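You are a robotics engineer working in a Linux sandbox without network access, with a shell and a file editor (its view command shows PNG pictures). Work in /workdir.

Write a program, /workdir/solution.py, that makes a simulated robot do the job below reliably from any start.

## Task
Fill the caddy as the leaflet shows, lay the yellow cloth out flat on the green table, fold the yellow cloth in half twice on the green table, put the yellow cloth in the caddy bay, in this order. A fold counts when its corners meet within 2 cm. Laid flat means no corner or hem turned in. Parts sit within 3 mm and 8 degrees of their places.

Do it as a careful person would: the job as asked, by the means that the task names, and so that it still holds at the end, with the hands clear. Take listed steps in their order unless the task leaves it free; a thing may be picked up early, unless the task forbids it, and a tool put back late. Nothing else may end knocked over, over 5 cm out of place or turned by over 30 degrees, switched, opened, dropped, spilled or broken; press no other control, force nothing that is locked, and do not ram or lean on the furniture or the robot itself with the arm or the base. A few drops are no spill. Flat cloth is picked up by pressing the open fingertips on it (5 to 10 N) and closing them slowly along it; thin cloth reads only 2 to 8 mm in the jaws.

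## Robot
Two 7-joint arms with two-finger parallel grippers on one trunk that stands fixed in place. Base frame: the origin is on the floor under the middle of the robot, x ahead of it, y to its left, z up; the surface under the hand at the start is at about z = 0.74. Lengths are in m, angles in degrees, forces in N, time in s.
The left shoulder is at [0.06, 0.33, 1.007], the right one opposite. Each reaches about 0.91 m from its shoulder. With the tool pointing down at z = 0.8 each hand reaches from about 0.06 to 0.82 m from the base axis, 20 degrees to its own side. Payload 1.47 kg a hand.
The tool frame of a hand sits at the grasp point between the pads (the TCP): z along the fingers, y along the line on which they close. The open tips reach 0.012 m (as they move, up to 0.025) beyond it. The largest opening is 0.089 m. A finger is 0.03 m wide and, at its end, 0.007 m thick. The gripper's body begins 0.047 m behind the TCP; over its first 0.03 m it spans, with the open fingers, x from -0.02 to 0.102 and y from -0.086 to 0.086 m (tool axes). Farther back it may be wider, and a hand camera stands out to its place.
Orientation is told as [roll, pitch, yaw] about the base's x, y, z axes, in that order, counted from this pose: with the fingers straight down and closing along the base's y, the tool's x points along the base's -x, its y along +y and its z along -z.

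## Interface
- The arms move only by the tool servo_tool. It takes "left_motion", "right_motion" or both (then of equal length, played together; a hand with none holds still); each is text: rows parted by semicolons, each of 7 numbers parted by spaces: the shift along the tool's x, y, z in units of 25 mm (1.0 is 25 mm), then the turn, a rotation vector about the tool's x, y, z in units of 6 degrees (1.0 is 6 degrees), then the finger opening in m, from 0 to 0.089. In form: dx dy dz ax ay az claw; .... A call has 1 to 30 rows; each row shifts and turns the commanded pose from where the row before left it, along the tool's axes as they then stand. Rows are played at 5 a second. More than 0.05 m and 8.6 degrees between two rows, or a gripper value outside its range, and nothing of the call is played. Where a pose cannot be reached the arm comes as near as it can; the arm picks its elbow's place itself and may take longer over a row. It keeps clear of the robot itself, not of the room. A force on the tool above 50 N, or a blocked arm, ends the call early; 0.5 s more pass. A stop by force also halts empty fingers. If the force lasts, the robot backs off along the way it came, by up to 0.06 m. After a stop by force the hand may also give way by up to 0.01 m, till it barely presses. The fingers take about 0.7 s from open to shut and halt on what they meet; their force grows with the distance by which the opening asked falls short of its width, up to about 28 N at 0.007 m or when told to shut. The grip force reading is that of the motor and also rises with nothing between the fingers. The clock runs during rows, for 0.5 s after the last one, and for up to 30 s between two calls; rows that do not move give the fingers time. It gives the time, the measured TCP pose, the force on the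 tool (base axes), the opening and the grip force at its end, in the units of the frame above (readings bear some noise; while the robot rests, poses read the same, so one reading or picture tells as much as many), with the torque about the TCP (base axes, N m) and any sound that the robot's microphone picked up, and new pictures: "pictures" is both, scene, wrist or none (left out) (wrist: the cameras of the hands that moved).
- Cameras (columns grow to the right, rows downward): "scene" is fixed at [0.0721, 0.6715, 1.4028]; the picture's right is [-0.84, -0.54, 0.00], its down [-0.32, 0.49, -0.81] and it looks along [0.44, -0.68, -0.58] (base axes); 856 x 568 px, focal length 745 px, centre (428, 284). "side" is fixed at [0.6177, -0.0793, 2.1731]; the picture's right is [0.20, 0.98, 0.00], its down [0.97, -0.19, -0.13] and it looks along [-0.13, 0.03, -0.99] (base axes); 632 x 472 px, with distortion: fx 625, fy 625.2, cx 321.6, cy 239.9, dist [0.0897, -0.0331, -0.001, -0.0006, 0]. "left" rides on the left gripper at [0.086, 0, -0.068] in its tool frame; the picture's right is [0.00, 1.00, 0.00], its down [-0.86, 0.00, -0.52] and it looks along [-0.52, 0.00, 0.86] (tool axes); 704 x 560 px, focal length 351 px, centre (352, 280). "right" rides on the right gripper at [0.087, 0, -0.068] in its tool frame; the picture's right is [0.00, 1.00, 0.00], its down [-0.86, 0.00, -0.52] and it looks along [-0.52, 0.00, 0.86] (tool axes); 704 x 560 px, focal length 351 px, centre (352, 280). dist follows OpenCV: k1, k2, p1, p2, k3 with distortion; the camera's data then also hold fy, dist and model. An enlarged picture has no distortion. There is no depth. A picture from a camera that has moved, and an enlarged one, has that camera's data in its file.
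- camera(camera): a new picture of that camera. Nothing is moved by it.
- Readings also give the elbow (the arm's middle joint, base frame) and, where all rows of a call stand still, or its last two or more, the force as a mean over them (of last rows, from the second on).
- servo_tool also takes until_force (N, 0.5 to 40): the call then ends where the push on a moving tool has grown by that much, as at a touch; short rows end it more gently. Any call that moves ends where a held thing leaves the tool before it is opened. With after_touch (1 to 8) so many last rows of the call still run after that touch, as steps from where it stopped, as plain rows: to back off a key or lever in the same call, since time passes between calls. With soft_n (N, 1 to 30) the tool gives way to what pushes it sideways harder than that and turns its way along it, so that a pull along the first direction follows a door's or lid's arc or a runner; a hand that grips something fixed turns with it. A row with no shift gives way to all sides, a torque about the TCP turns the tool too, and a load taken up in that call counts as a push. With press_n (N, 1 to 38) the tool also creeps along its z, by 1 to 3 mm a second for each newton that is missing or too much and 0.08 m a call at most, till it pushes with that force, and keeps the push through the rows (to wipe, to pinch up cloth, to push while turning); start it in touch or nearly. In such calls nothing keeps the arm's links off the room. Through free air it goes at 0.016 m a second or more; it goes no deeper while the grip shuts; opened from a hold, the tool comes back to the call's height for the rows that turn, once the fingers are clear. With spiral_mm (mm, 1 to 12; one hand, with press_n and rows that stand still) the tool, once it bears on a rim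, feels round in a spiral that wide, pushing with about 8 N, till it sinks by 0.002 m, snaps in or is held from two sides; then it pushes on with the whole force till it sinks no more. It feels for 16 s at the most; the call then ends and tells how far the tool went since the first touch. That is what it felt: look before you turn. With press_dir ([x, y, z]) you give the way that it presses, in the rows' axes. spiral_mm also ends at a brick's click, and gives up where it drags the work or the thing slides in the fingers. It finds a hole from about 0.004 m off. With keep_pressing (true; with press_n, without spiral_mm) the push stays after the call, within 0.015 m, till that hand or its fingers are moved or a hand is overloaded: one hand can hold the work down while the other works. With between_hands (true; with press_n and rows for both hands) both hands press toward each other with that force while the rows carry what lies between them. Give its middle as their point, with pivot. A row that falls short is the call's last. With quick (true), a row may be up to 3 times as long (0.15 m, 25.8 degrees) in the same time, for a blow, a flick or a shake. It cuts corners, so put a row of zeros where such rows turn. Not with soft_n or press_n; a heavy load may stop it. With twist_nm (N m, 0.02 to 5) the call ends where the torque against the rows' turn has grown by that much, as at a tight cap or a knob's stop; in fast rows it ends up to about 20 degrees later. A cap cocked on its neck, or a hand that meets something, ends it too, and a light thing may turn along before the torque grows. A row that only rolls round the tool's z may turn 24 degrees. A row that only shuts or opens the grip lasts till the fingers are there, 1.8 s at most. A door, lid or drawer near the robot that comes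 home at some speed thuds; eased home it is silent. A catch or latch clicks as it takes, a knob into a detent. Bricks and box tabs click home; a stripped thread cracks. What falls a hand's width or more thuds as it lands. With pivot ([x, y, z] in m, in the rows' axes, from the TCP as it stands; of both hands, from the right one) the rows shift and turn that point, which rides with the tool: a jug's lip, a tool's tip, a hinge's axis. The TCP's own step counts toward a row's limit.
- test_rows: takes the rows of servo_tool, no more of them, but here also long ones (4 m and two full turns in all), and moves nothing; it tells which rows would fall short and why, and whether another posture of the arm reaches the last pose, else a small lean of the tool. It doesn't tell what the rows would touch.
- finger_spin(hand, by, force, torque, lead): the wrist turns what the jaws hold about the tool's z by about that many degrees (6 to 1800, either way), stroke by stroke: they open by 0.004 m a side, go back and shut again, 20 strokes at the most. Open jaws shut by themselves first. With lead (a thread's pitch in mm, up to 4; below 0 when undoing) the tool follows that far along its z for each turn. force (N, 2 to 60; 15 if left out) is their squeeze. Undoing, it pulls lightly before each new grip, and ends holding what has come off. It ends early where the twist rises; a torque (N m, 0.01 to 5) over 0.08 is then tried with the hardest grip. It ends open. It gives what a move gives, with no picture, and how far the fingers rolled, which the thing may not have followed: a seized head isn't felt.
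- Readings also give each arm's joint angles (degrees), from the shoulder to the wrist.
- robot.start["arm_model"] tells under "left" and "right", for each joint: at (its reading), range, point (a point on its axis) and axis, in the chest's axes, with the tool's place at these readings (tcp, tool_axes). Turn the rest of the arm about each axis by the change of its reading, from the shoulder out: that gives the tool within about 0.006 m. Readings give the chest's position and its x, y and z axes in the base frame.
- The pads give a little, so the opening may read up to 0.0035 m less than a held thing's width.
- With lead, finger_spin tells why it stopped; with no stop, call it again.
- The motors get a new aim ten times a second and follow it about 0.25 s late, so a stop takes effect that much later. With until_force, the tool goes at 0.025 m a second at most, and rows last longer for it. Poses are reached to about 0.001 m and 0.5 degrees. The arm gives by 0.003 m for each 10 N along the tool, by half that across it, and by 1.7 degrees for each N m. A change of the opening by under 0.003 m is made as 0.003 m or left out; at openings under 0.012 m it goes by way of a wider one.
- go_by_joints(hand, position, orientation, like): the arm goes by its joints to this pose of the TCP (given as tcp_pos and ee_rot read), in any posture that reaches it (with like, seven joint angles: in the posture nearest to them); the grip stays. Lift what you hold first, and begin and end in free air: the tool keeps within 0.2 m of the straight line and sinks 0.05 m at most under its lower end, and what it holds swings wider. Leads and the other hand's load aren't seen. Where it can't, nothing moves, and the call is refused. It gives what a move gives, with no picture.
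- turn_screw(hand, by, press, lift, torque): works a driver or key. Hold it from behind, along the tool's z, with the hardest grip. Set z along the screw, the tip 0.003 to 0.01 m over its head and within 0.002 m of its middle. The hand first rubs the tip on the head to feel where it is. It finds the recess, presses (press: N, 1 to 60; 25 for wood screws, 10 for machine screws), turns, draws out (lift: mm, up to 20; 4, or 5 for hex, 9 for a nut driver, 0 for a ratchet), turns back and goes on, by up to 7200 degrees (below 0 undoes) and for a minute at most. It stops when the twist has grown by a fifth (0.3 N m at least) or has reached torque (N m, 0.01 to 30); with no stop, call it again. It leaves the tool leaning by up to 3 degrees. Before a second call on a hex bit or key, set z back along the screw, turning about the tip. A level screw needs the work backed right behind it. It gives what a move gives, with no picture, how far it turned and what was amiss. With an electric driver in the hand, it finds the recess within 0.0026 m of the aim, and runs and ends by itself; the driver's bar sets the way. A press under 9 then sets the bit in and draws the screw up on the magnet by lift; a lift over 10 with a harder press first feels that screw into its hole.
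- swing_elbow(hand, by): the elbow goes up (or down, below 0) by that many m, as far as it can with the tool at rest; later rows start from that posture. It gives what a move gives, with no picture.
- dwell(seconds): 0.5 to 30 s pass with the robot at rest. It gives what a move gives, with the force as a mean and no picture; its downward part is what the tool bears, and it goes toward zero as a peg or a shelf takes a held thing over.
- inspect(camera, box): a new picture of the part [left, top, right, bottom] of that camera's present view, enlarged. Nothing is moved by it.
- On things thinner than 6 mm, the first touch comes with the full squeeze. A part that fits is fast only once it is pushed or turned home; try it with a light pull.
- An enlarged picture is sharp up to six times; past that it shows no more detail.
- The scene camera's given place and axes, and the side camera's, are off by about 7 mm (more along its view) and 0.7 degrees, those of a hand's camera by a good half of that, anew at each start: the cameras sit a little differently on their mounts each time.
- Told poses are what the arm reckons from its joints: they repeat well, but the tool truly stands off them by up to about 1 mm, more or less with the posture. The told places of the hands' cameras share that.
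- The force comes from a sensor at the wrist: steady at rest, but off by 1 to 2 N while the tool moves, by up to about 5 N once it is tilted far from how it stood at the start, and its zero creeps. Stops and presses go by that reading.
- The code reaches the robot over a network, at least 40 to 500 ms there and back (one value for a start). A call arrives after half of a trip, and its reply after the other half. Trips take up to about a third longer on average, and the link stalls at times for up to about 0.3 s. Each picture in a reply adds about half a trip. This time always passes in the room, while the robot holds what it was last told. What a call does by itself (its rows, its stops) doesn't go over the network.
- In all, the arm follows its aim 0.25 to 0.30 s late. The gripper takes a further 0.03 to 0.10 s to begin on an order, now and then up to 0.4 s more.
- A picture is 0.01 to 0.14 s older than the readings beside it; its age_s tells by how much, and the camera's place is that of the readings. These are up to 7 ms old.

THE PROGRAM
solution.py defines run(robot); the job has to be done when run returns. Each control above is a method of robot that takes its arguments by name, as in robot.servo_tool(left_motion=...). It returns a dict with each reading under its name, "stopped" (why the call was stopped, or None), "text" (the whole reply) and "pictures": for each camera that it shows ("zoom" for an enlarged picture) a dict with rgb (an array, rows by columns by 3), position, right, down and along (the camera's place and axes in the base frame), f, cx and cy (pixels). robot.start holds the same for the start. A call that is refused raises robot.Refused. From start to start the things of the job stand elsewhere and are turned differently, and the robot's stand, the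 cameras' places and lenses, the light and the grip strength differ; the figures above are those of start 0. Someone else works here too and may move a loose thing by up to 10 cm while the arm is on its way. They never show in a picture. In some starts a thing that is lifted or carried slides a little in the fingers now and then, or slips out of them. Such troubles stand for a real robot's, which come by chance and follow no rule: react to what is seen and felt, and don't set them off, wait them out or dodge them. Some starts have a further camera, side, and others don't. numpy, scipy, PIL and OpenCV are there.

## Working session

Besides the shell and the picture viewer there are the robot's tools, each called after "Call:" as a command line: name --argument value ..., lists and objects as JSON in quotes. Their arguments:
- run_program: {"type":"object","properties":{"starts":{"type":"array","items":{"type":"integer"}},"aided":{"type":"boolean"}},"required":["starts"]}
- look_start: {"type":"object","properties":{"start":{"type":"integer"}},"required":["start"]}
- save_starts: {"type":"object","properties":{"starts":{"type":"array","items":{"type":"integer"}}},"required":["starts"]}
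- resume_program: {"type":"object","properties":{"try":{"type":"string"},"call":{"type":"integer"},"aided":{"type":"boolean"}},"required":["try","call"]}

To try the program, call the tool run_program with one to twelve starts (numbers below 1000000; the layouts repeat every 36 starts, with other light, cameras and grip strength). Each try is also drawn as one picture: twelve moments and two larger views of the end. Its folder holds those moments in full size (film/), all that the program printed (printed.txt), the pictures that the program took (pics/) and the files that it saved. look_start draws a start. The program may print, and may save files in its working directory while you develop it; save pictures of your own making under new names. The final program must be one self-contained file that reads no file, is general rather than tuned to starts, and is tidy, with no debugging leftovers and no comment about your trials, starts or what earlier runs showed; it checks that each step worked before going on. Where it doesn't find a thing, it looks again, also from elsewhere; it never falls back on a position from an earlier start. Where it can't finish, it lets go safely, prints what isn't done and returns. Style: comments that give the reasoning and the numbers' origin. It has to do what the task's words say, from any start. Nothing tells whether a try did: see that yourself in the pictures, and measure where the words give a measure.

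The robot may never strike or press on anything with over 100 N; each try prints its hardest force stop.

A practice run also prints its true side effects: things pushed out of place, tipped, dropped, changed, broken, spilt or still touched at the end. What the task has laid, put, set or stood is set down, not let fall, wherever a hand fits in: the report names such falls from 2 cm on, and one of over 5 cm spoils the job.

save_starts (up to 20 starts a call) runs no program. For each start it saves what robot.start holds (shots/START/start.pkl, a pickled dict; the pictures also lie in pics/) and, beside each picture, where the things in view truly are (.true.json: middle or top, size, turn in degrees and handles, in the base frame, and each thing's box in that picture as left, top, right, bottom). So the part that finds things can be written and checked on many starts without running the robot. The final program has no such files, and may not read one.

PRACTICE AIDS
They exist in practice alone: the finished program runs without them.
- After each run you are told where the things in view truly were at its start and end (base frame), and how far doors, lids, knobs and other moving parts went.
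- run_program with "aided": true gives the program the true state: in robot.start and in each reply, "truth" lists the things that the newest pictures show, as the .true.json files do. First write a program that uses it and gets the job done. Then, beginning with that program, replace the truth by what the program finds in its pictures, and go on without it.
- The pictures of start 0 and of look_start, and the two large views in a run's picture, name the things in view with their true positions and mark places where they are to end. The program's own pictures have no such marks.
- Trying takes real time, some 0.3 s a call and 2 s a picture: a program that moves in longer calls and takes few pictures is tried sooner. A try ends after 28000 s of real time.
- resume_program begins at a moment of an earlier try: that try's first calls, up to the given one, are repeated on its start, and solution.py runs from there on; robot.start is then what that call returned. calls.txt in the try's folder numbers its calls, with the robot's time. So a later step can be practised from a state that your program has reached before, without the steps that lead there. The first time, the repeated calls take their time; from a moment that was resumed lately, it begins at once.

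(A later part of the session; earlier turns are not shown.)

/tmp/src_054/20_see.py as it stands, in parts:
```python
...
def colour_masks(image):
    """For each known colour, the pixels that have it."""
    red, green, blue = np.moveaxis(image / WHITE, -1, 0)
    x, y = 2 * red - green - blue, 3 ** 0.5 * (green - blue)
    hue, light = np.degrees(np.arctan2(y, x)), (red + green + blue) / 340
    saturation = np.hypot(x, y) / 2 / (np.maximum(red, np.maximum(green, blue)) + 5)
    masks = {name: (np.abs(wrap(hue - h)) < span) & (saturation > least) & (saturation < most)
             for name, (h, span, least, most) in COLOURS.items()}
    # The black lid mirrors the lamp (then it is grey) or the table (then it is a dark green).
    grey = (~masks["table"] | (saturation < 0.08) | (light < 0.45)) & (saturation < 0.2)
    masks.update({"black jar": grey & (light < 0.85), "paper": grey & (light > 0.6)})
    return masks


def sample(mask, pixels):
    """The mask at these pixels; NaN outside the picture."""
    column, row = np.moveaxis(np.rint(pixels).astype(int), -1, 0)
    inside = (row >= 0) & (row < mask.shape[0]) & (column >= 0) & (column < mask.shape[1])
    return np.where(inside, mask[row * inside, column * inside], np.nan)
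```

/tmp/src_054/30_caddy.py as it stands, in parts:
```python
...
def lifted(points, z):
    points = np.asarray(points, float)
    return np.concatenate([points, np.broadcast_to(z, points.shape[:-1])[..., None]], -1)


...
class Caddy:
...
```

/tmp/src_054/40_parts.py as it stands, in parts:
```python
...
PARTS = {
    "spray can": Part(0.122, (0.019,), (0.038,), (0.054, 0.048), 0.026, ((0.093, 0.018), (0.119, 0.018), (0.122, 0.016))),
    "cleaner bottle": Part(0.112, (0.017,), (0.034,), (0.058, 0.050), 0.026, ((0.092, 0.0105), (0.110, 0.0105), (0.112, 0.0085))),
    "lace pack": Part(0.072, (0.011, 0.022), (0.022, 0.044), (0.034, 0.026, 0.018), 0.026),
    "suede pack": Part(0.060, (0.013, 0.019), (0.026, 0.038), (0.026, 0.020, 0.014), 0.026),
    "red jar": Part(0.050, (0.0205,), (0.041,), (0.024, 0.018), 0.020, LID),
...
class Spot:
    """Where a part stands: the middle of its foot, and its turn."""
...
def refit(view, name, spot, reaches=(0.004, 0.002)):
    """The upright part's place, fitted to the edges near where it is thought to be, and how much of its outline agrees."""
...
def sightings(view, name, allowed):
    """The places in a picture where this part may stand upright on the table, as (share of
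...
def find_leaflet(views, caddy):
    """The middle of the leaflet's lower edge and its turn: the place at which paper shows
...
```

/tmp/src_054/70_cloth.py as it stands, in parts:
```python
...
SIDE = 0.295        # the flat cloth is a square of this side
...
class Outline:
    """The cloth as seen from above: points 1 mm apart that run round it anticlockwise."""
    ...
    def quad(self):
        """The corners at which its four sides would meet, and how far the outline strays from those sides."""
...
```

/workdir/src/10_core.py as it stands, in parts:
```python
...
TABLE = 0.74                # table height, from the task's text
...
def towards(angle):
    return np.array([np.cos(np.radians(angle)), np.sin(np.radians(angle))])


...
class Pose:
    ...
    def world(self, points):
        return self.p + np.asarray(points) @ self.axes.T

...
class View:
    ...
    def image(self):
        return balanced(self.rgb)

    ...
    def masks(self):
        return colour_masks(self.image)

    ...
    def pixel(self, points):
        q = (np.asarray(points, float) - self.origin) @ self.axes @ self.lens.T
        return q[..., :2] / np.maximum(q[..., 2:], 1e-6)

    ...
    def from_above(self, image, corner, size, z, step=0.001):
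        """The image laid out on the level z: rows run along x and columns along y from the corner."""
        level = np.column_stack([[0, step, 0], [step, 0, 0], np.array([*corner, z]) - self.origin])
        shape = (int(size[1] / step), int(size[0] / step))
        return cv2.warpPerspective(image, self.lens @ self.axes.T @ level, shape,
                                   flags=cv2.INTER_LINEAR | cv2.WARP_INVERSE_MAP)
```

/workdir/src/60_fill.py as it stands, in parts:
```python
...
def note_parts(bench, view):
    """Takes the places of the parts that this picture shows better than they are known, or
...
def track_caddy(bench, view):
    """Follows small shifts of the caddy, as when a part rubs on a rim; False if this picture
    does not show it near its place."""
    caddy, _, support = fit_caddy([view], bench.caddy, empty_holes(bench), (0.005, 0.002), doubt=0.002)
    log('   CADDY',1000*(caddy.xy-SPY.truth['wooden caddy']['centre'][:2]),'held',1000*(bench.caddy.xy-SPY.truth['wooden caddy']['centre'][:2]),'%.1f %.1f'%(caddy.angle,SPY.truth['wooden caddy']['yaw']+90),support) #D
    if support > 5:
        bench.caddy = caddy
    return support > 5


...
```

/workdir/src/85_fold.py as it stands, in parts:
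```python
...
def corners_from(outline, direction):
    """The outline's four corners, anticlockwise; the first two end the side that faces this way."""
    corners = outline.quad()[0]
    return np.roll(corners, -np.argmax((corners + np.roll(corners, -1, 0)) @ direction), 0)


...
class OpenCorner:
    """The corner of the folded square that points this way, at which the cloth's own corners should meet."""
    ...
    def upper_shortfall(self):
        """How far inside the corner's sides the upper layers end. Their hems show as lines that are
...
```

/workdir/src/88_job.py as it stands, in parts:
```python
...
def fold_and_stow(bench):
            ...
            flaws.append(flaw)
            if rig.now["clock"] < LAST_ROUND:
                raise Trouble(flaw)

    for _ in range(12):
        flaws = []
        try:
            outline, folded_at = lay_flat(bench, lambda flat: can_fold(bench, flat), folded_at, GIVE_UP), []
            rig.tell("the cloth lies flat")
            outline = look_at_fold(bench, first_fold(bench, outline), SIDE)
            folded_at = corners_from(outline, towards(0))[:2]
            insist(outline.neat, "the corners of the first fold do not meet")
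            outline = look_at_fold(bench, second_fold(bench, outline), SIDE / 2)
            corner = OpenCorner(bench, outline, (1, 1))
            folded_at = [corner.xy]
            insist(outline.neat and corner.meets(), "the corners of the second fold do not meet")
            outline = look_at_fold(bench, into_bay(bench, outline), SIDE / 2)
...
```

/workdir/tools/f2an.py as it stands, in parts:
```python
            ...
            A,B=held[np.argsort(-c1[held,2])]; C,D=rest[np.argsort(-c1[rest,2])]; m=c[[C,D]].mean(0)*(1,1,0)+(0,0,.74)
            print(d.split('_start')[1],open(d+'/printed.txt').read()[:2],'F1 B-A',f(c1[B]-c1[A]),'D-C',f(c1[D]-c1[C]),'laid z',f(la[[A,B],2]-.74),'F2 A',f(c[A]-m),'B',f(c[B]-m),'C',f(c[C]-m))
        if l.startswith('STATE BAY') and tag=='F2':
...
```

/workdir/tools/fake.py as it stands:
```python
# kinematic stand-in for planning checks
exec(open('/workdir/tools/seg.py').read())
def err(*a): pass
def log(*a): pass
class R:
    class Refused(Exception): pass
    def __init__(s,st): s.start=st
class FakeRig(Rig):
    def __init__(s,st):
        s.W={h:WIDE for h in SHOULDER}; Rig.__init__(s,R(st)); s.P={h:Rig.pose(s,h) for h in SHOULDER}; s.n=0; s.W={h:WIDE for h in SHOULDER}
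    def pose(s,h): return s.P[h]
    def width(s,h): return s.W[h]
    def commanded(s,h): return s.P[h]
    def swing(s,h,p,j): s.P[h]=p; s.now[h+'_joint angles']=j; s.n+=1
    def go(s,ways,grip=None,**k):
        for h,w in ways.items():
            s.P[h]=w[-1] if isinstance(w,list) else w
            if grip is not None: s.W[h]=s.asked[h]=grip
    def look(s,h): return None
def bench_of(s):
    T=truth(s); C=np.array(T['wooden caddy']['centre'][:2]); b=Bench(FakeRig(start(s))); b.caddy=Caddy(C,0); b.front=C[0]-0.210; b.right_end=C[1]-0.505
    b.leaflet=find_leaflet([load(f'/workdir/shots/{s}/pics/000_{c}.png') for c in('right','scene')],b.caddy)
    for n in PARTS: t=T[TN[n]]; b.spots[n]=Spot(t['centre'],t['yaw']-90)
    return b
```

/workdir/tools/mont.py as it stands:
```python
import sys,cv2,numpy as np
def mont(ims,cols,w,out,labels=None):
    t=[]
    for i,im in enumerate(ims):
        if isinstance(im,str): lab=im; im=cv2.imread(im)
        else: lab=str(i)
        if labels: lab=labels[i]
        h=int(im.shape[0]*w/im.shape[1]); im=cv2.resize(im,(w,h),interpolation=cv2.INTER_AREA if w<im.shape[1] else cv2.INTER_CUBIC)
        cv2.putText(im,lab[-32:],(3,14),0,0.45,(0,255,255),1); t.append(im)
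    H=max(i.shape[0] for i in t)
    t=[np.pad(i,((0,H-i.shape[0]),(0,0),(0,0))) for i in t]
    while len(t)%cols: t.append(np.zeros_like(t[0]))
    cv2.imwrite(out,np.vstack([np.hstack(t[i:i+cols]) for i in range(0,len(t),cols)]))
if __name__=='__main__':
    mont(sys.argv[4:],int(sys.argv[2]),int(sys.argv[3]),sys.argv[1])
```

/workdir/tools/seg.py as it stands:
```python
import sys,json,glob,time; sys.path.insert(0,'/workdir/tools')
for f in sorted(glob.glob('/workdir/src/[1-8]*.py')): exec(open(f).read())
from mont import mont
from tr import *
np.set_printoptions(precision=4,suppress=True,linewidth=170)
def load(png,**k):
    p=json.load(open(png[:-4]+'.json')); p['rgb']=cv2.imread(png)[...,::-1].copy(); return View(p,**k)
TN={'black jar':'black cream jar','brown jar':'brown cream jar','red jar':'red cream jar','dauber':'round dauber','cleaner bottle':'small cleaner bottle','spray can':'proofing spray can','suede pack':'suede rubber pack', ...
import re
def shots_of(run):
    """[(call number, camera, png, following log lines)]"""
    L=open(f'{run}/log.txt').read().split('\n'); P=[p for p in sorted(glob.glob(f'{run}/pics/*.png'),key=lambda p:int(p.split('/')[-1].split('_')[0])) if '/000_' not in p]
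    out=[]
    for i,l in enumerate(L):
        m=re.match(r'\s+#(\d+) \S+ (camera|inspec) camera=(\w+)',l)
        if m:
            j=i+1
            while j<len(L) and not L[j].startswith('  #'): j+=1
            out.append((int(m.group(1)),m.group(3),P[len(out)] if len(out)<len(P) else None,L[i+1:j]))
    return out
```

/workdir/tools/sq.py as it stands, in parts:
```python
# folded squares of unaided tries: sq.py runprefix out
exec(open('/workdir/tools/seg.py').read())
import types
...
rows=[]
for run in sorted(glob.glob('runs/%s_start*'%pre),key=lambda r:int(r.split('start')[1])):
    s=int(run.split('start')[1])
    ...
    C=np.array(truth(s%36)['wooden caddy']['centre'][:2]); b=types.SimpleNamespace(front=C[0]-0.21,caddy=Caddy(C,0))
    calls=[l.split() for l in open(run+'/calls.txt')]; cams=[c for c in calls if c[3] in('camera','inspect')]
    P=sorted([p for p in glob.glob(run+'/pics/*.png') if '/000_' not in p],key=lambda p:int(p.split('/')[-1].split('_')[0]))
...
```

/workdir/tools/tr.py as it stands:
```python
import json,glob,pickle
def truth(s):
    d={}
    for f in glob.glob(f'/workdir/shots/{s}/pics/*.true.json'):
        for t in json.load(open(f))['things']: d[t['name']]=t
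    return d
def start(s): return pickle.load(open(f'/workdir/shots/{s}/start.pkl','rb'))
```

View /workdir/v/sq55.png

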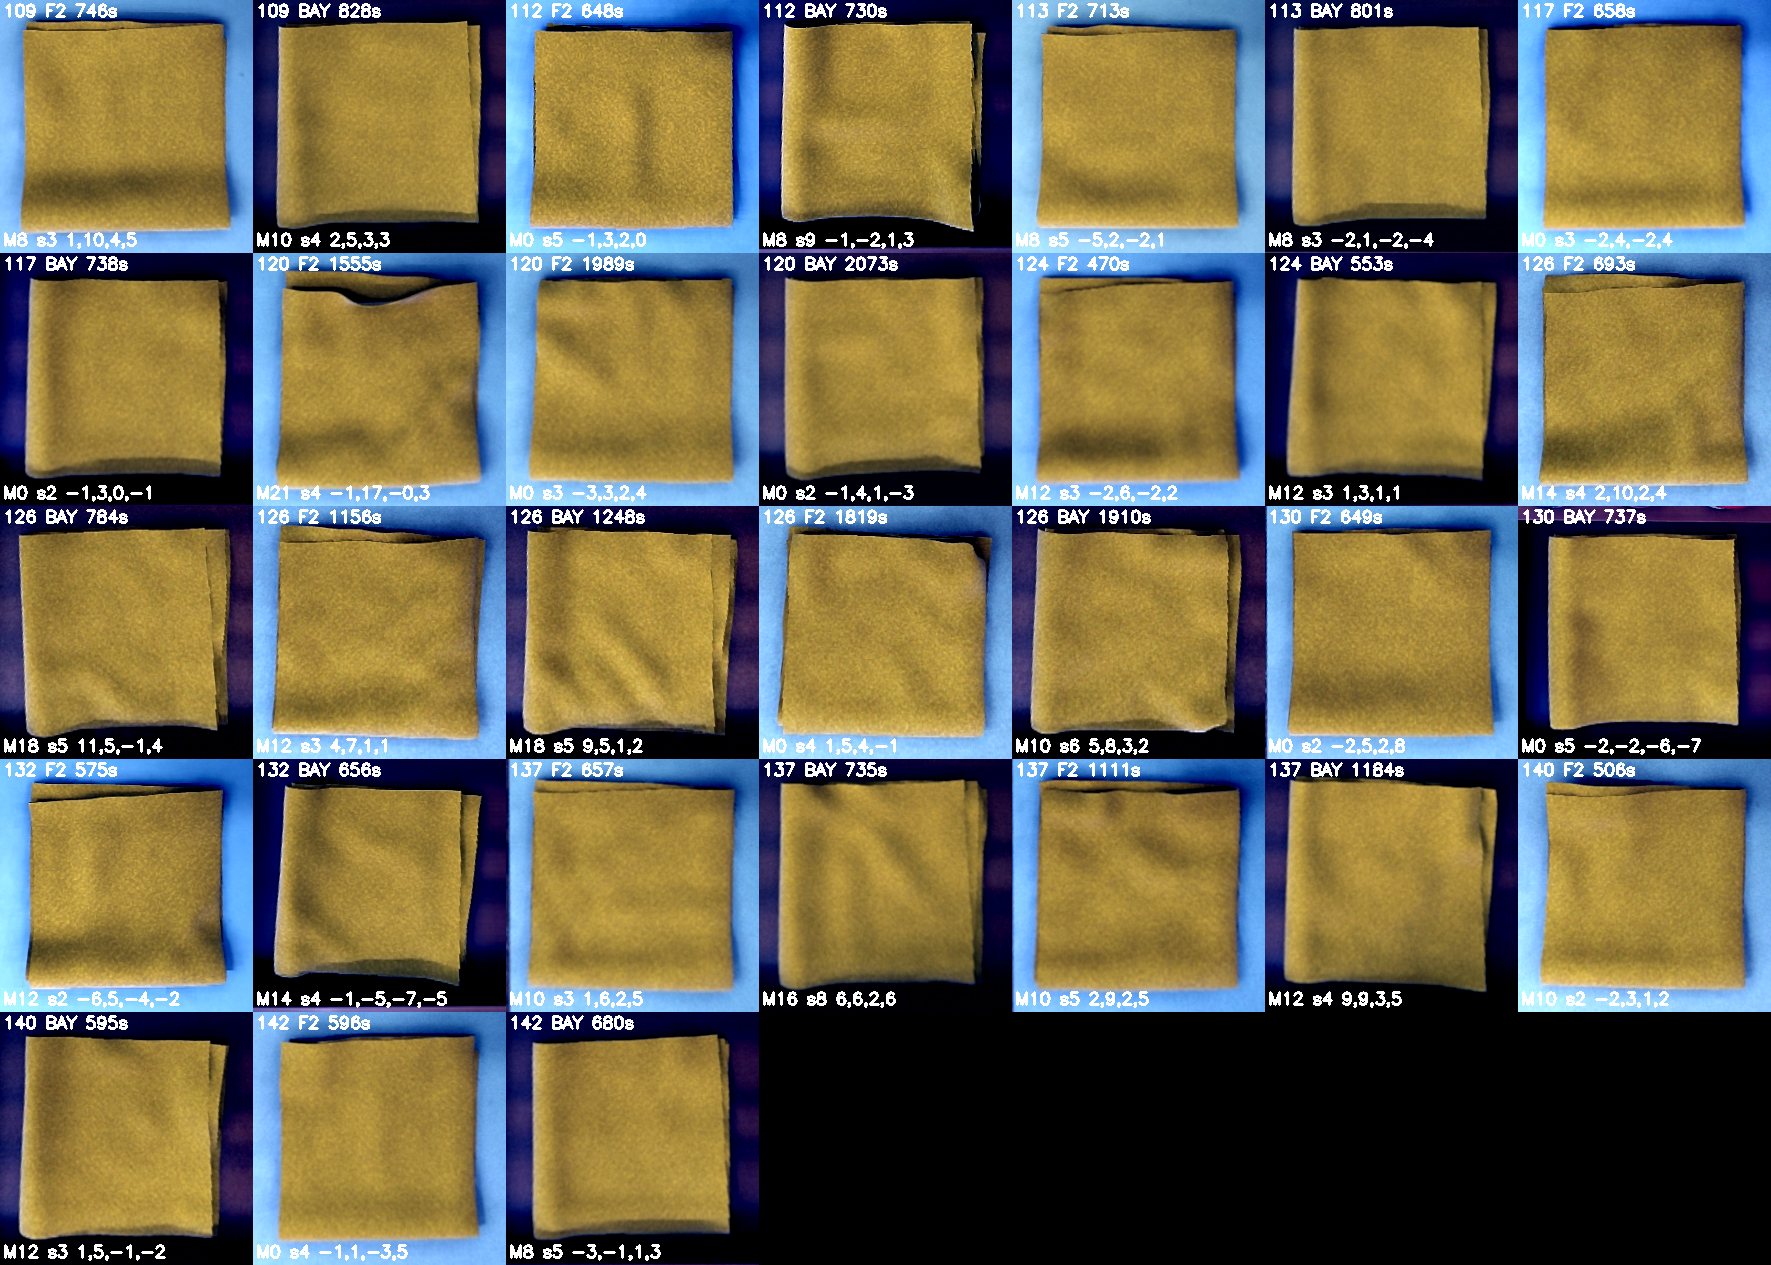

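```bash
cd /workdir; cat /tmp/stage2.py; python3 /tmp/stage2.py 054; grep -h "LACK\|TOUCH" runs/054_start*/log.txt | head -60
```

```text
import glob,re,sys,numpy as np
for lg in sorted(sum((glob.glob('runs/%s*/log.txt'%r) for r in sys.argv[1:]),[])):
    row=''
    for l in open(lg):
        if l.startswith('   LACK') and row: row+=' M%.0f'%(1000*float(l.split()[-1]))
        if '[[' not in l or not(l.startswith('STATE') or l.startswith('  C ')): continue
        c=np.array(eval(l[l.index('[['):l.index(']]')+2])); w=l.split()
        if ' i [[' in l:
            m=c.mean(0); ix={n:int(np.argmax((c-m)[:,:2]@d)) for n,d in dict(D=(-1,-1),C=(1,-1),B=(-1,1),A=(1,1)).items()}   # roles: top to bottom B A C D
            if 'F1' in row: print(row)
            row=lg[5:-8].replace('_start','/').ljust(7)+' z'+','.join('%2.0f'%(1000*(c[ix[n],2]-.741)) for n in 'BACD'); seen=set()
        elif row and w[1] in('F1','F2','BAY','before','shut','laid'):
            d=lambda a,b:1000*(c[ix[a]]-c[ix[b]])
            if w[1] in seen: continue
            if w[1]=='F1': seen.add('F1'); row+=' F1 D-C %+3.0f,%+3.0f,%+3.0f B-A %+3.0f,%+3.0f,%+3.0f'%(d('D','C')[0],-d('D','C')[1],d('D','C')[2],d('B','A')[0],d('B','A')[1],d('B','A')[2])
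            elif w[1] in('F2','BAY'):
                seen.add(w[1]); f=(lambda v:'%+3.0f,%+3.0f,%2.0f'%(v[1],v[0],v[2])) if w[1]=='F2' else (lambda v:'%+3.0f,%+3.0f,%2.0f'%(v[0],-v[1],v[2]))
                row+=' |%s C %s A %s B %s|'%(w[1],f(d('C','D')),f(d('A','D')),f(d('B','D')))
    if 'F1' in row: print(row)
054/0   z 0, 0, 8, 3 F1 D-C  -1, -3,-17 B-A  -1, +2, +0 |F2 C  +2, +2, 5 A  -1,+11,10 B  -1, +9,11| M0
054/1   z 2, 8,19, 0 F1 D-C  +7,+13,-16 B-A  +2, -1,-15 |F2 C  +1, +0, 4 A  +3, +5, 6 B  -1, -2, 8| M8
054/16  z 5, 4,10, 0 F1 D-C  +4, -1,-12 B-A  -4, +0, -3 |F2 C  +1, +0, 2 A  +0,+11, 6 B  -3, -2,13| M10 |BAY C  +0, -0, 2 A  -1, -0, 8 B  +0,-15,13| M12
054/2   z 0, 0,10, 0 F1 D-C  +4, -6,-11 B-A  -5, +4, +1 |F2 C  -2, +6, 7 A  -1,+11, 8 B  -4, +9, 9| M0 |BAY C  -1, +1, 8 A  +4, -3,10 B  +3, -7,11|
054/21  z 0, 8, 0, 0 F1 D-C  -3, +3, -2 B-A  +0, -4, -4 |F2 C  +1, -2, 1 A  +1, +5, 0 B  -1, -1, 4| M8 |BAY C  -1, -1, 2 A  +0, -2, 3 B  +1,-12, 6| M9
054/22  z 0,13,16, 6 F1 D-C +11, +1,-21 B-A  +1, +5,-10 |F2 C  +3, +1, 2 A  -1, +3, 2 B  -3, +4, 4| M0 |BAY C  +2, -2, 3 A  -3, -4, 4 B  -3, -8, 7| M6
054/29  z 0,10,11, 0 F1 D-C  +4, +3,-13 B-A  -1, +3,-10 |F2 C  -5, -2,12 A  +0,+10,17 B  -5, +7,18| M0 |BAY C  +4, -2, 5 A  +0, +2, 5 B  -2, -4, 9| M7
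054/31  z 0, 0, 7, 5 F1 D-C -22,-17,-27 B-A  -4, +3, -1
054/32  z 0, 0, 0, 0 F1 D-C  -2, +7, -2 B-A  -2, -3, -1 |F2 C  +1, -4, 1 A  +0,+10, 5 B  -1, +0, 7| M10 |BAY C  +2, -3, 1 A  +1, +1, 9 B  +2,-14, 9| M14
054/35  z 3, 1, 5, 0 F1 D-C  +1, +5, -8 B-A  -2, -4, -3 |F2 C  +1, -3, 2 A  +1, +9, 2 B  +0, -1, 7| M10 |BAY C  +0, -3, 2 A  +1, -0, 3 B  +4,-15, 8| M12
   TOUCH 3.0000 7.1000 [ 0. -0.]
   TOUCH 3.5000 7.1000 [ 0. -0.]
   LACK -0.5000 0.0000
   TOUCH 2.6000 7.4000 [ 0. -0.]
   TOUCH 3.3000 6.8000 [ 0. -0.]
   LACK -0.7000 0.0080
   TOUCH 2.8000 5.8000 [-0.  0.]
   TOUCH 3.0000 8.2000 [-0.  0.]
   LACK -0.2000 0.0105
   TOUCH 2.5000 7.7000 [0. 0.]
   TOUCH 2.5000 7.0000 [0. 0.]
   LACK 0.0000 0.0125
   TOUCH 2.5000 7.5000 [-0.  0.]
   TOUCH 3.2000 6.5000 [-0.  0.]
   LACK -0.7000 0.0000
   TOUCH 2.7000 7.0000 [-0.  0.]
   TOUCH 3.3000 6.4000 [-0.  0.]
   LACK -0.6000 0.0075
   TOUCH 2.1613 8.3000 [ 8.7978 -1.897 ]
   TOUCH 2.9613 7.8000 [ 8.7978 -1.897 ]
   LACK -0.8000 0.0090
   TOUCH 2.6000 5.9000 [-0.  0.]
   TOUCH 3.2000 6.9000 [-0.  0.]
   LACK -0.6000 0.0000
   TOUCH 1.9000 7.4000 [0. 0.]
   TOUCH 2.9000 6.2000 [0. 0.]
   LACK -1.0000 0.0060
   TOUCH 2.5000 7.2000 [-0.  0.]
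   TOUCH 3.1000 6.4000 [-0.  0.]
   LACK -0.6000 0.0000
   TOUCH 3.0000 6.8000 [0. 0.]
   TOUCH 4.0000 6.3000 [0. 0.]
   LACK -1.0000 0.0070
   TOUCH 2.0613 6.7000 [ 8.9981 -0.185 ]
   TOUCH 2.8613 5.8000 [ 8.9981 -0.185 ]
   LACK -0.8000 0.0100
   TOUCH 1.9613 7.5000 [ 8.9003 -1.3358]
   TOUCH 2.3613 7.4000 [ 8.9003 -1.3358]
   LACK -0.4000 0.0140
   TOUCH 3.3000 7.3000 [-0.  0.]
   TOUCH 3.6000 6.8000 [-0.  0.]
   LACK -0.3000 0.0095
   TOUCH 3.2000 7.1000 [0. 0.]
   TOUCH 3.2000 6.6000 [0. 0.]
   LACK 0.0000 0.0120
```

```bash
cd /workdir; cat > /tmp/strip.py <<'E'
exec(open('/workdir/tools/seg.py').read())
import types
pre,out=sys.argv[1:3]; only=sys.argv[3:]
rows=[]
for run in sorted(glob.glob('runs/%s_start*'%pre),key=lambda r:int(r.split('start')[1])):
    s=int(run.split('start')[1])
    if only and str(s) not in only: continue
    C=np.array(truth(s%36)['wooden caddy']['centre'][:2]); b=types.SimpleNamespace(front=C[0]-0.21,caddy=Caddy(C,0))
    calls=[l.split() for l in open(run+'/calls.txt')]; cams=[c for c in calls if c[3] in('camera','inspect')]
    P=sorted([p for p in glob.glob(run+'/pics/*.png') if '/000_' not in p],key=lambda p:int(p.split('/')[-1].split('_')[0]))
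    flats=[float(l.split()[0]) for l in open(run+'/printed.txt') if 'lies flat' in l]
    for t in flats:
      for k,(p,c) in enumerate(zip(P,cams)):
        if float(c[1])<t+15: continue
        v=load(p); o=Outline(v,b,TABLE+0.005)
        q=corners_from(o,towards(0)); ex=np.linalg.norm(q-np.roll(q,-1,0),axis=1)-np.array([1,.5,1,.5])*SIDE
        Ms=[OpenCorner(b,o,d).upper_shortfall() for d in((1,1),(1,-1))]
        im=v.from_above(v.rgb,o.middle-(0.1,0.175),(0.2,0.35),o.z,0.0008)[::-1,::-1].astype(np.float32)
        im=np.clip((im-im[100:150,150:250].mean((0,1)))*2.2+(170,140,60),0,255).astype(np.uint8).copy()
        cv2.putText(im,'%d F1 %ss'%(s,c[1].split('.')[0]),(3,16),0,0.55,(255,255,255),2)
        cv2.putText(im,'M%.0f,%.0f s%.0f '%(1000*Ms[0],1000*Ms[1],1000*o.quad()[1])+','.join('%.0f'%(1000*e) for e in ex),(3,245),0,0.55,(255,255,255),2)
        rows.append(im); print(s,c[0],c[1],p.split('/')[-1],file=sys.stderr); break
n=4; rows+=[rows[0]*0]*(-len(rows)%n)
cv2.imwrite(out,np.vstack([np.hstack(rows[i:i+n]) for i in range(0,len(rows),n)])[...,::-1])
E
python3 /tmp/strip.py 055 v/strip55.png
```

```text
109 372 621.0 418_left.png
112 368 600.2 415_left.png
113 346 660.0 393_left.png
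117 375 597.9 423_left.png
120 447 781.9 496_left.png
120 814 1479.0 876_left.png
120 1060 1937.7 1127_left.png
124 282 426.3 323_left.png
126 345 622.7 391_left.png
126 581 1103.8 638_left.png
126 910 1765.7 976_left.png
130 323 579.2 366_left.png
132 300 511.5 344_left.png
137 429 611.8 477_left.png
137 700 1065.0 759_left.png
140 273 459.6 316_left.png
142 356 538.6 402_left.png
```

View /workdir/v/strip55.png

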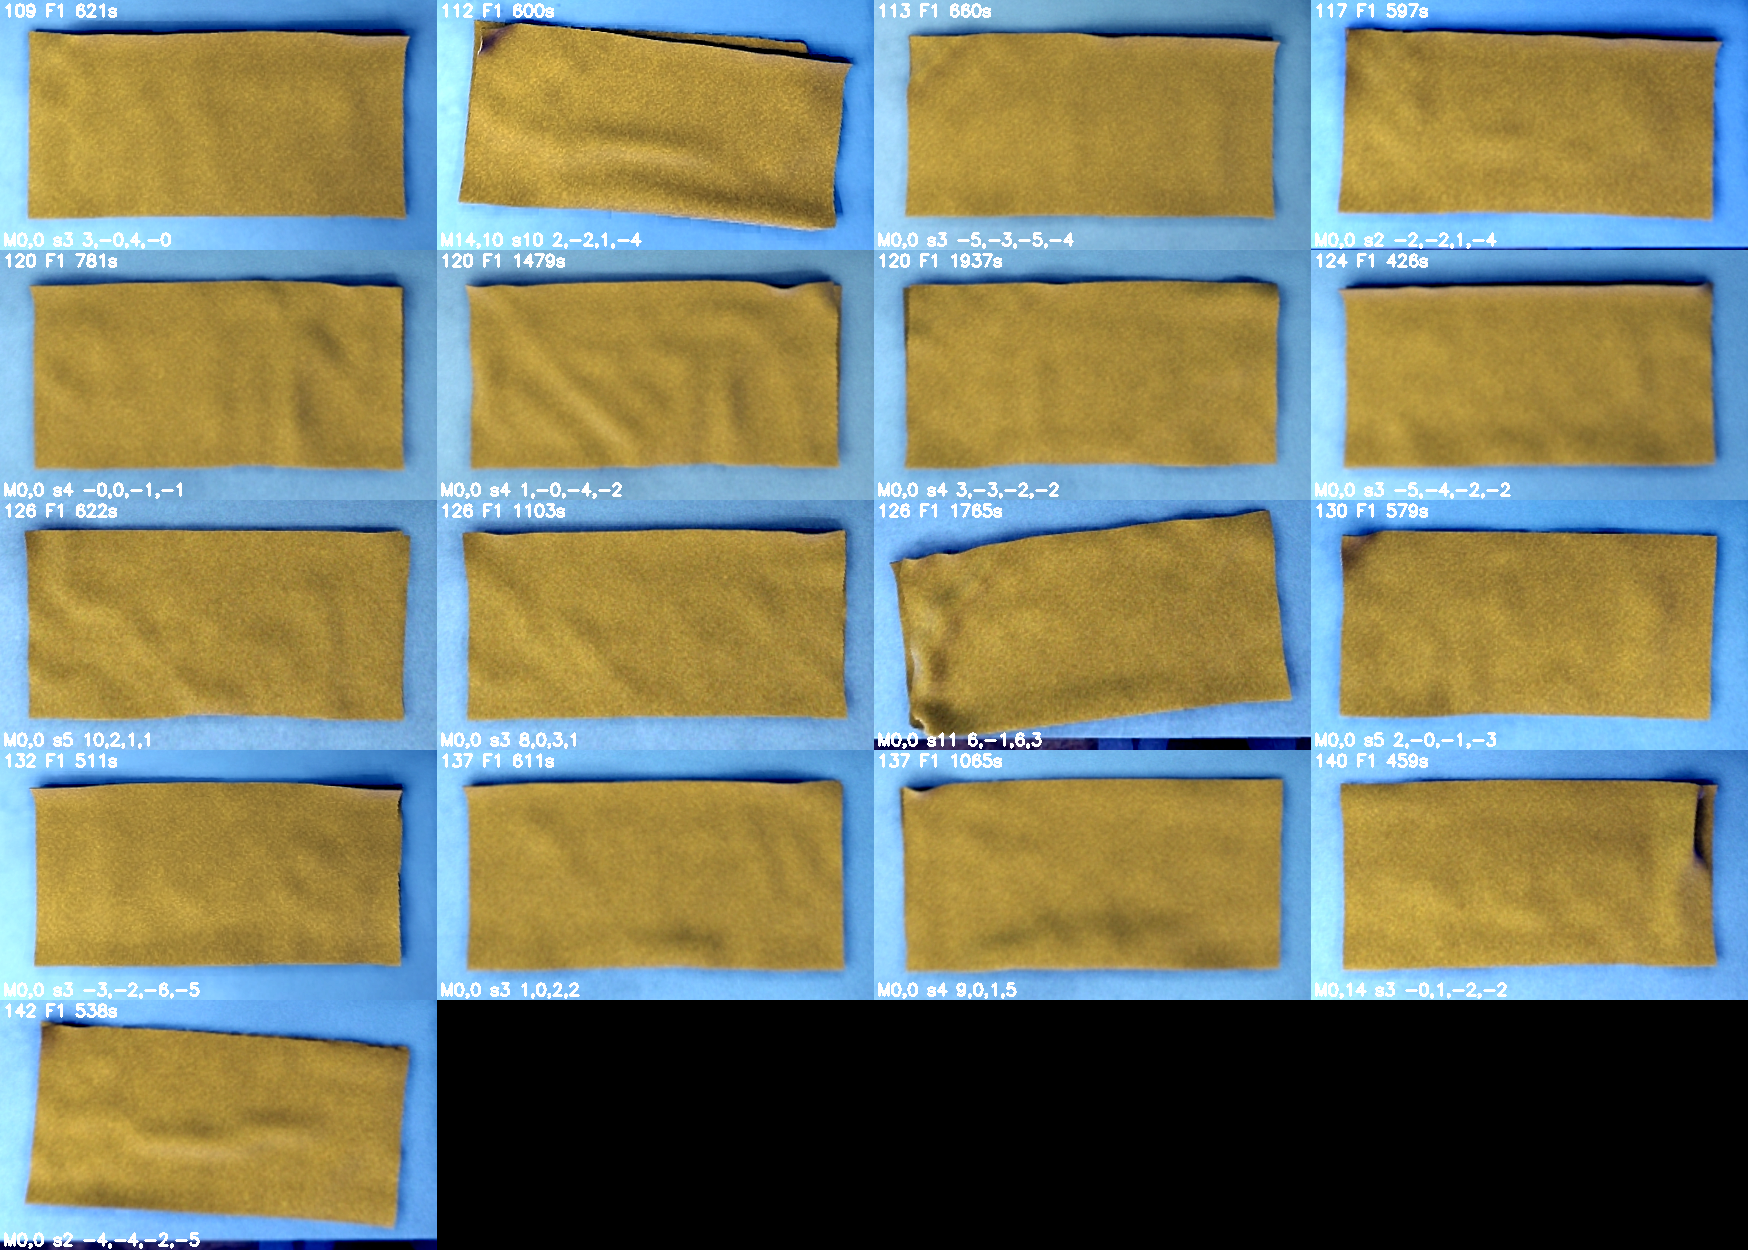

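```bash
cd /workdir; cat src/20_see.py; cat > /tmp/bj.py <<'E'
exec(open('/workdir/tools/seg.py').read())
run='runs/055_start137'
calls=[l.split() for l in open(run+'/calls.txt')]; cams=[c for c in calls if c[3] in('camera','inspect')]
P=sorted([p for p in glob.glob(run+'/pics/*.png') if '/000_' not in p],key=lambda p:int(p.split('/')[-1].split('_')[0]))
rows=[]
for p,c in zip(P,cams):
    if not 40<float(c[1])<375 or 'right' not in p: continue
    v=load(p); sp=Spot((0.779,-0.397)); px=v.pixel(lifted(sp.xy,TABLE+0.05))
    if not(20<px[0]<684 and 20<px[1]<480): continue
    sh,s2=refit(v,'black jar',sp); S=[(round(a,2),b.xy.round(3).tolist()) for a,b in sightings(v,'black jar',lambda xy:np.linalg.norm(xy-sp.xy)<0.05)]
    top=PARTS['black jar'].shape; top=top[top[:,2]==0.05]; pix=v.pixel(sp.world(np.vstack([top*(k,k,1) for k in(.2,.4,.6,.8)])))
    col=np.median([sample(v.image[...,k],pix) for k in range(3)],1)
    print(c[1],p.split('/')[-1],px.round(),'d %.2f'%np.linalg.norm(v.origin-lifted(sp.xy,TABLE+.05)),'refit %.2f'%sh,S,col.round())
    x,y=np.clip(px.astype(int),80,(624,480)); im=v.rgb[y-80:y+80,x-80:x+80].copy(); m=np.repeat(255*v.masks['black jar'][y-80:y+80,x-80:x+80,None].astype(np.uint8),3,2)
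    cv2.putText(im,c[1],(3,14),0,.5,(255,255,0),1); rows.append(np.vstack([im,m]))
n=11; rows+=[rows[0]*0]*(-len(rows)%n)
cv2.imwrite('v/bj.png',np.vstack([np.hstack(rows[i:i+n]) for i in range(0,len(rows),n)])[...,::-1])
E
python3 /tmp/bj.py
```

```text
# ---------------------------------------------------------------- colours

# Measured on the things' tops in white-balanced pictures. A highlight makes a colour paler but
# keeps its hue, which stayed within 3 degrees (5 on the lace pack) in every light.
# For each: the hue, the hues allowed to each side, and the least and the most saturation.
COLOURS = {
    "red jar": (2, 8, 0.2, 1), "brown jar": (20, 6, 0.12, 0.7), "suede pack": (30, 6, 0.45, 1),
    "dauber": (37, 7, 0.2, 0.6), "table": (115, 45, 0.06, 0.25), "cleaner bottle": (166, 14, 0.27, 1),
    "spray can": (222, 14, 0.25, 1), "lace pack": (265, 22, 0.15, 1), "cloth": (52, 15, 0.42, 1),
}
TABLE_TINT = np.array([1.0, 1.06, 0.85]) / 2.91     # the green table's share of red, green and blue
WHITE = np.float32([1.08, 1.0, 0.92])               # paper and highlights, once the table has that tint


def balanced(rgb, blur=0.8):
    """The picture with its colour cast taken out and the table's brightness set to 340
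    (summed over red, green and blue); the green table serves as the grey card."""
    image = cv2.GaussianBlur(rgb.astype(np.float32), (0, 0), blur)
    flat = image[::4, ::4].reshape(-1, 3)
    flat = flat[flat[:, 1] > 45]
    share = flat / flat.sum(1, keepdims=True)
    tint, level = TABLE_TINT, 340.0
    for radius in (0.06, 0.04, 0.02):
        near = (np.linalg.norm(share - tint, axis=1) < radius) & (share[:, 1] > share[:, [0, 2]].mean(1) + 0.02)
        if near.sum() > 100:
            tint, level = np.median(share[near], 0), np.median(flat[near].sum(1))
    return image * (TABLE_TINT / tint * 340.0 / level).astype(np.float32)


def colour_masks(image):
    """For each known colour, the pixels that have it."""
    red, green, blue = np.moveaxis(image / WHITE, -1, 0)
    x, y = 2 * red - green - blue, 3 ** 0.5 * (green - blue)
    hue, light = np.degrees(np.arctan2(y, x)), (red + green + blue) / 340
    saturation = np.hypot(x, y) / 2 / (np.maximum(red, np.maximum(green, blue)) + 5)
    masks = {name: (np.abs(wrap(hue - h)) < span) & (saturation > least) & (saturation < most)
             for name, (h, span, least, most) in COLOURS.items()}
    # The black lid mirrors the lamp (then it is grey) or the table (then it is a dark green).
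    grey = (~masks["table"] | (saturation < 0.08) | (light < 0.45)) & (saturation < 0.2)
    masks.update({"black jar": grey & (light < 0.85), "paper": grey & (light > 0.6)})
    return masks


def sample(mask, pixels):
    """The mask at these pixels; NaN outside the picture."""
    column, row = np.moveaxis(np.rint(pixels).astype(int), -1, 0)
    inside = (row >= 0) & (row < mask.shape[0]) & (column >= 0) & (column < mask.shape[1])
    return np.where(inside, mask[row * inside, column * inside], np.nan)
68.1 061_right.png [671. 468.] d 0.40 refit 0.38 [] [121. 104.  89.]
73.8 066_right.png [639. 429.] d 0.41 refit 0.00 [(np.float64(0.0), [0.748, -0.384])] [55. 44. 37.]
79.0 072_right.png [237. 124.] d 0.21 refit 0.82 [(np.float64(0.8), [0.775, -0.394])] [54. 52. 47.]
158.3 139_right.png [ 68. 119.] d 0.30 refit 0.82 [] [60. 57. 52.]
175.7 155_right.png [ 68. 120.] d 0.30 refit 0.82 [] [60. 58. 53.]
191.4 170_right.png [ 70. 121.] d 0.30 refit 0.80 [] [61. 59. 53.]
207.3 185_right.png [ 68. 121.] d 0.30 refit 0.78 [] [60. 58. 53.]
223.7 201_right.png [ 67. 114.] d 0.30 refit 0.80 [] [60. 58. 52.]
242.6 218_right.png [ 68. 117.] d 0.30 refit 0.78 [] [61. 59. 54.]
259.6 234_right.png [ 68. 118.] d 0.30 refit 0.73 [] [62. 60. 54.]
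313.9 279_right.png [679. 445.] d 0.33 refit 0.00 [] [nan nan nan]
335.5 297_right.png [681. 352.] d 0.30 refit 0.00 [(np.float64(0.23), [0.758, -0.371])] [nan nan nan]
347.0 307_right.png [596. 132.] d 0.29 refit 0.95 [(np.float64(0.95), [0.777, -0.397])] [37. 36. 30.]
350.8 310_right.png [351. 111.] d 0.17 refit 0.87 [(np.float64(0.85), [0.775, -0.396])] [40. 37. 33.]
352.9 312_right.png [354. 369.] d 0.16 refit 0.78 [(np.float64(0.78), [0.775, -0.399])] [40. 37. 33.]
```

View /workdir/v/bj.png

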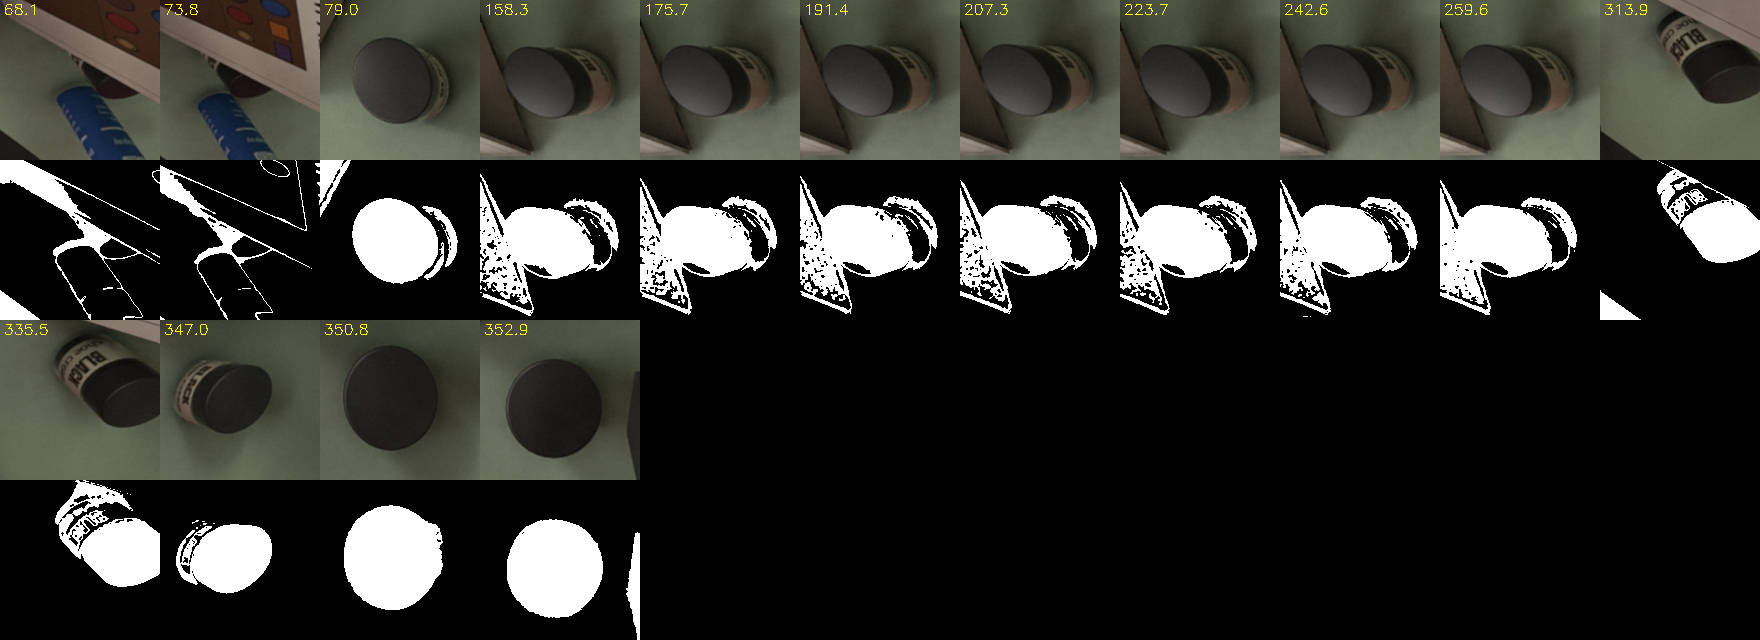

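```bash
cd /workdir; cat > /tmp/bj2.py <<'E'
exec(open('/workdir/tools/fake.py').read())
run='runs/055_start137'
calls=[l.split() for l in open(run+'/calls.txt')]; cams=[c for c in calls if c[3] in('camera','inspect')]
P=sorted([p for p in glob.glob(run+'/pics/*.png') if '/000_' not in p],key=lambda p:int(p.split('/')[-1].split('_')[0]))
b=bench_of(29); b.spots={}; b.stowed=set(PARTS)-{'black jar'}
print(b.leaflet.xy,b.leaflet.angle)
V=[load(p) for p,c in zip(P,cams) if 'right' in p and 3<float(c[1])<30]; L=find_leaflet(V[:4],b.caddy); print(len(V),L and (L.xy,L.angle))
for p,c in zip(P,cams):
    if not 25<float(c[1])<170 or 'right' not in p: continue
    v=load(p); sh=note_parts(b,v); k=b.spots.get('black jar')
    print(c[1],p.split('/')[-1],v.origin.round(2),'%.2f'%sh['black jar'],k and k.xy.round(3),b.trust)
E
python3 /tmp/bj2.py
```

```text
[ 0.7275 -0.1283] 0.0
5 (array([ 0.7225, -0.1333]), 1.25)
40.9 036_right.png [ 0.67 -0.45  1.11] 0.00 None {}
42.9 038_right.png [ 0.5  -0.46  1.07] 0.17 None {}
45.0 041_right.png [ 0.73 -0.5   1.03] 0.00 None {}
47.3 043_right.png [ 0.66 -0.35  1.03] 0.00 None {}
49.2 045_right.png [ 0.51 -0.57  1.03] 0.00 None {}
53.6 049_right.png [ 0.58 -0.59  1.02] 0.00 None {}
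55.0 051_right.png [ 0.62 -0.53  0.96] 0.00 None {}
68.1 061_right.png [ 0.7  -0.04  0.95] 0.00 None {}
73.8 066_right.png [ 0.7  -0.04  0.98] 0.00 None {}
76.8 070_right.png [ 0.75 -0.48  1.03] 0.00 None {}
79.0 072_right.png [ 0.81 -0.45  0.99] 0.80 [ 0.775 -0.394] {'black jar': np.float64(0.8)}
91.6 082_right.png [ 0.71 -0.13  0.98] 0.00 [ 0.775 -0.394] {'black jar': np.float64(0.8)}
97.4 087_right.png [ 0.71 -0.13  1.01] 0.00 [ 0.775 -0.394] {'black jar': np.float64(0.8)}
101.5 091_right.png [ 0.43 -0.39  0.97] 0.00 [ 0.775 -0.394] {'black jar': np.float64(0.8)}
103.5 093_right.png [ 0.44 -0.32  0.91] 0.00 [ 0.775 -0.394] {'black jar': np.float64(0.8)}
116.7 103_right.png [ 0.65 -0.33  0.93] 0.00 [ 0.775 -0.394] {'black jar': np.float64(0.8)}
122.6 108_right.png [ 0.65 -0.33  0.93] 0.00 [ 0.775 -0.394] {'black jar': np.float64(0.8)}
126.8 111_right.png [ 0.37 -0.49  0.98] 0.00 [ 0.775 -0.394] {'black jar': np.float64(0.8)}
128.6 113_right.png [ 0.41 -0.52  0.94] 0.25 [ 0.775 -0.394] {'black jar': np.float64(0.8)}
139.5 123_right.png [ 0.72 -0.3   0.96] 0.00 [ 0.775 -0.394] {'black jar': np.float64(0.8)}
145.4 127_right.png [ 0.72 -0.3   0.96] 0.00 [ 0.775 -0.394] {'black jar': np.float64(0.8)}
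150.0 131_right.png [ 0.39 -0.49  0.96] 0.00 [ 0.775 -0.394] {'black jar': np.float64(0.8)}
154.1 134_right.png [ 0.71 -0.53  1.11] 0.00 [ 0.775 -0.394] {'black jar': np.float64(0.8)}
156.1 137_right.png [ 0.54 -0.53  1.07] 0.22 [ 0.775 -0.394] {'black jar': np.float64(0.8)}
158.3 139_right.png [ 0.79 -0.57  1.03] 0.82 [ 0.777 -0.391] {'black jar': np.float64(1.0166666666666666)}
160.2 141_right.png [ 0.69 -0.41  1.03] 0.00 [ 0.777 -0.391] {'black jar': np.float64(1.0166666666666666)}
162.6 143_right.png [ 0.54 -0.63  1.03] 0.00 [ 0.777 -0.391] {'black jar': np.float64(1.0166666666666666)}
165.3 146_right.png [ 0.65 -0.23  1.09] 0.42 [ 0.777 -0.391] {'black jar': np.float64(1.0166666666666666)}
167.1 148_right.png [ 0.55 -0.03  1.09] 0.00 [ 0.777 -0.391] {'black jar': np.float64(1.0166666666666666)}
```

```bash
cd /workdir; python3 /tmp/strip.py 054 v/strip54.png 2>/dev/null; cat > /tmp/seq.py <<'E'
exec(open('/workdir/tools/seg.py').read())
rows=[]
for s,a,b in ((120,785,835),(120,1480,1557),(126,1724,1770)):
    run='runs/055_start%d'%s
    calls=[l.split() for l in open(run+'/calls.txt')]; cams=[c for c in calls if c[3] in('camera','inspect')]
    P=sorted([p for p in glob.glob(run+'/pics/*.png') if '/000_' not in p],key=lambda p:int(p.split('/')[-1].split('_')[0]))
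    for p,c in zip(P,cams):
        if a<float(c[1])<b:
            im=cv2.resize(cv2.imread(p),(352,280)); cv2.putText(im,'%d %s'%(s,c[1]),(3,16),0,.55,(255,255,255),2); rows.append(im)
n=5; rows+=[rows[0]*0]*(-len(rows)%n)
cv2.imwrite('v/seq.png',np.vstack([np.hstack(rows[i:i+n]) for i in range(0,len(rows),n)]))
E
python3 /tmp/seq.py
```

```text
(no output)
```

View /workdir/v/strip54.png

```text
The path /workdir/v/strip54.png does not exist. Please provide a valid path.
```

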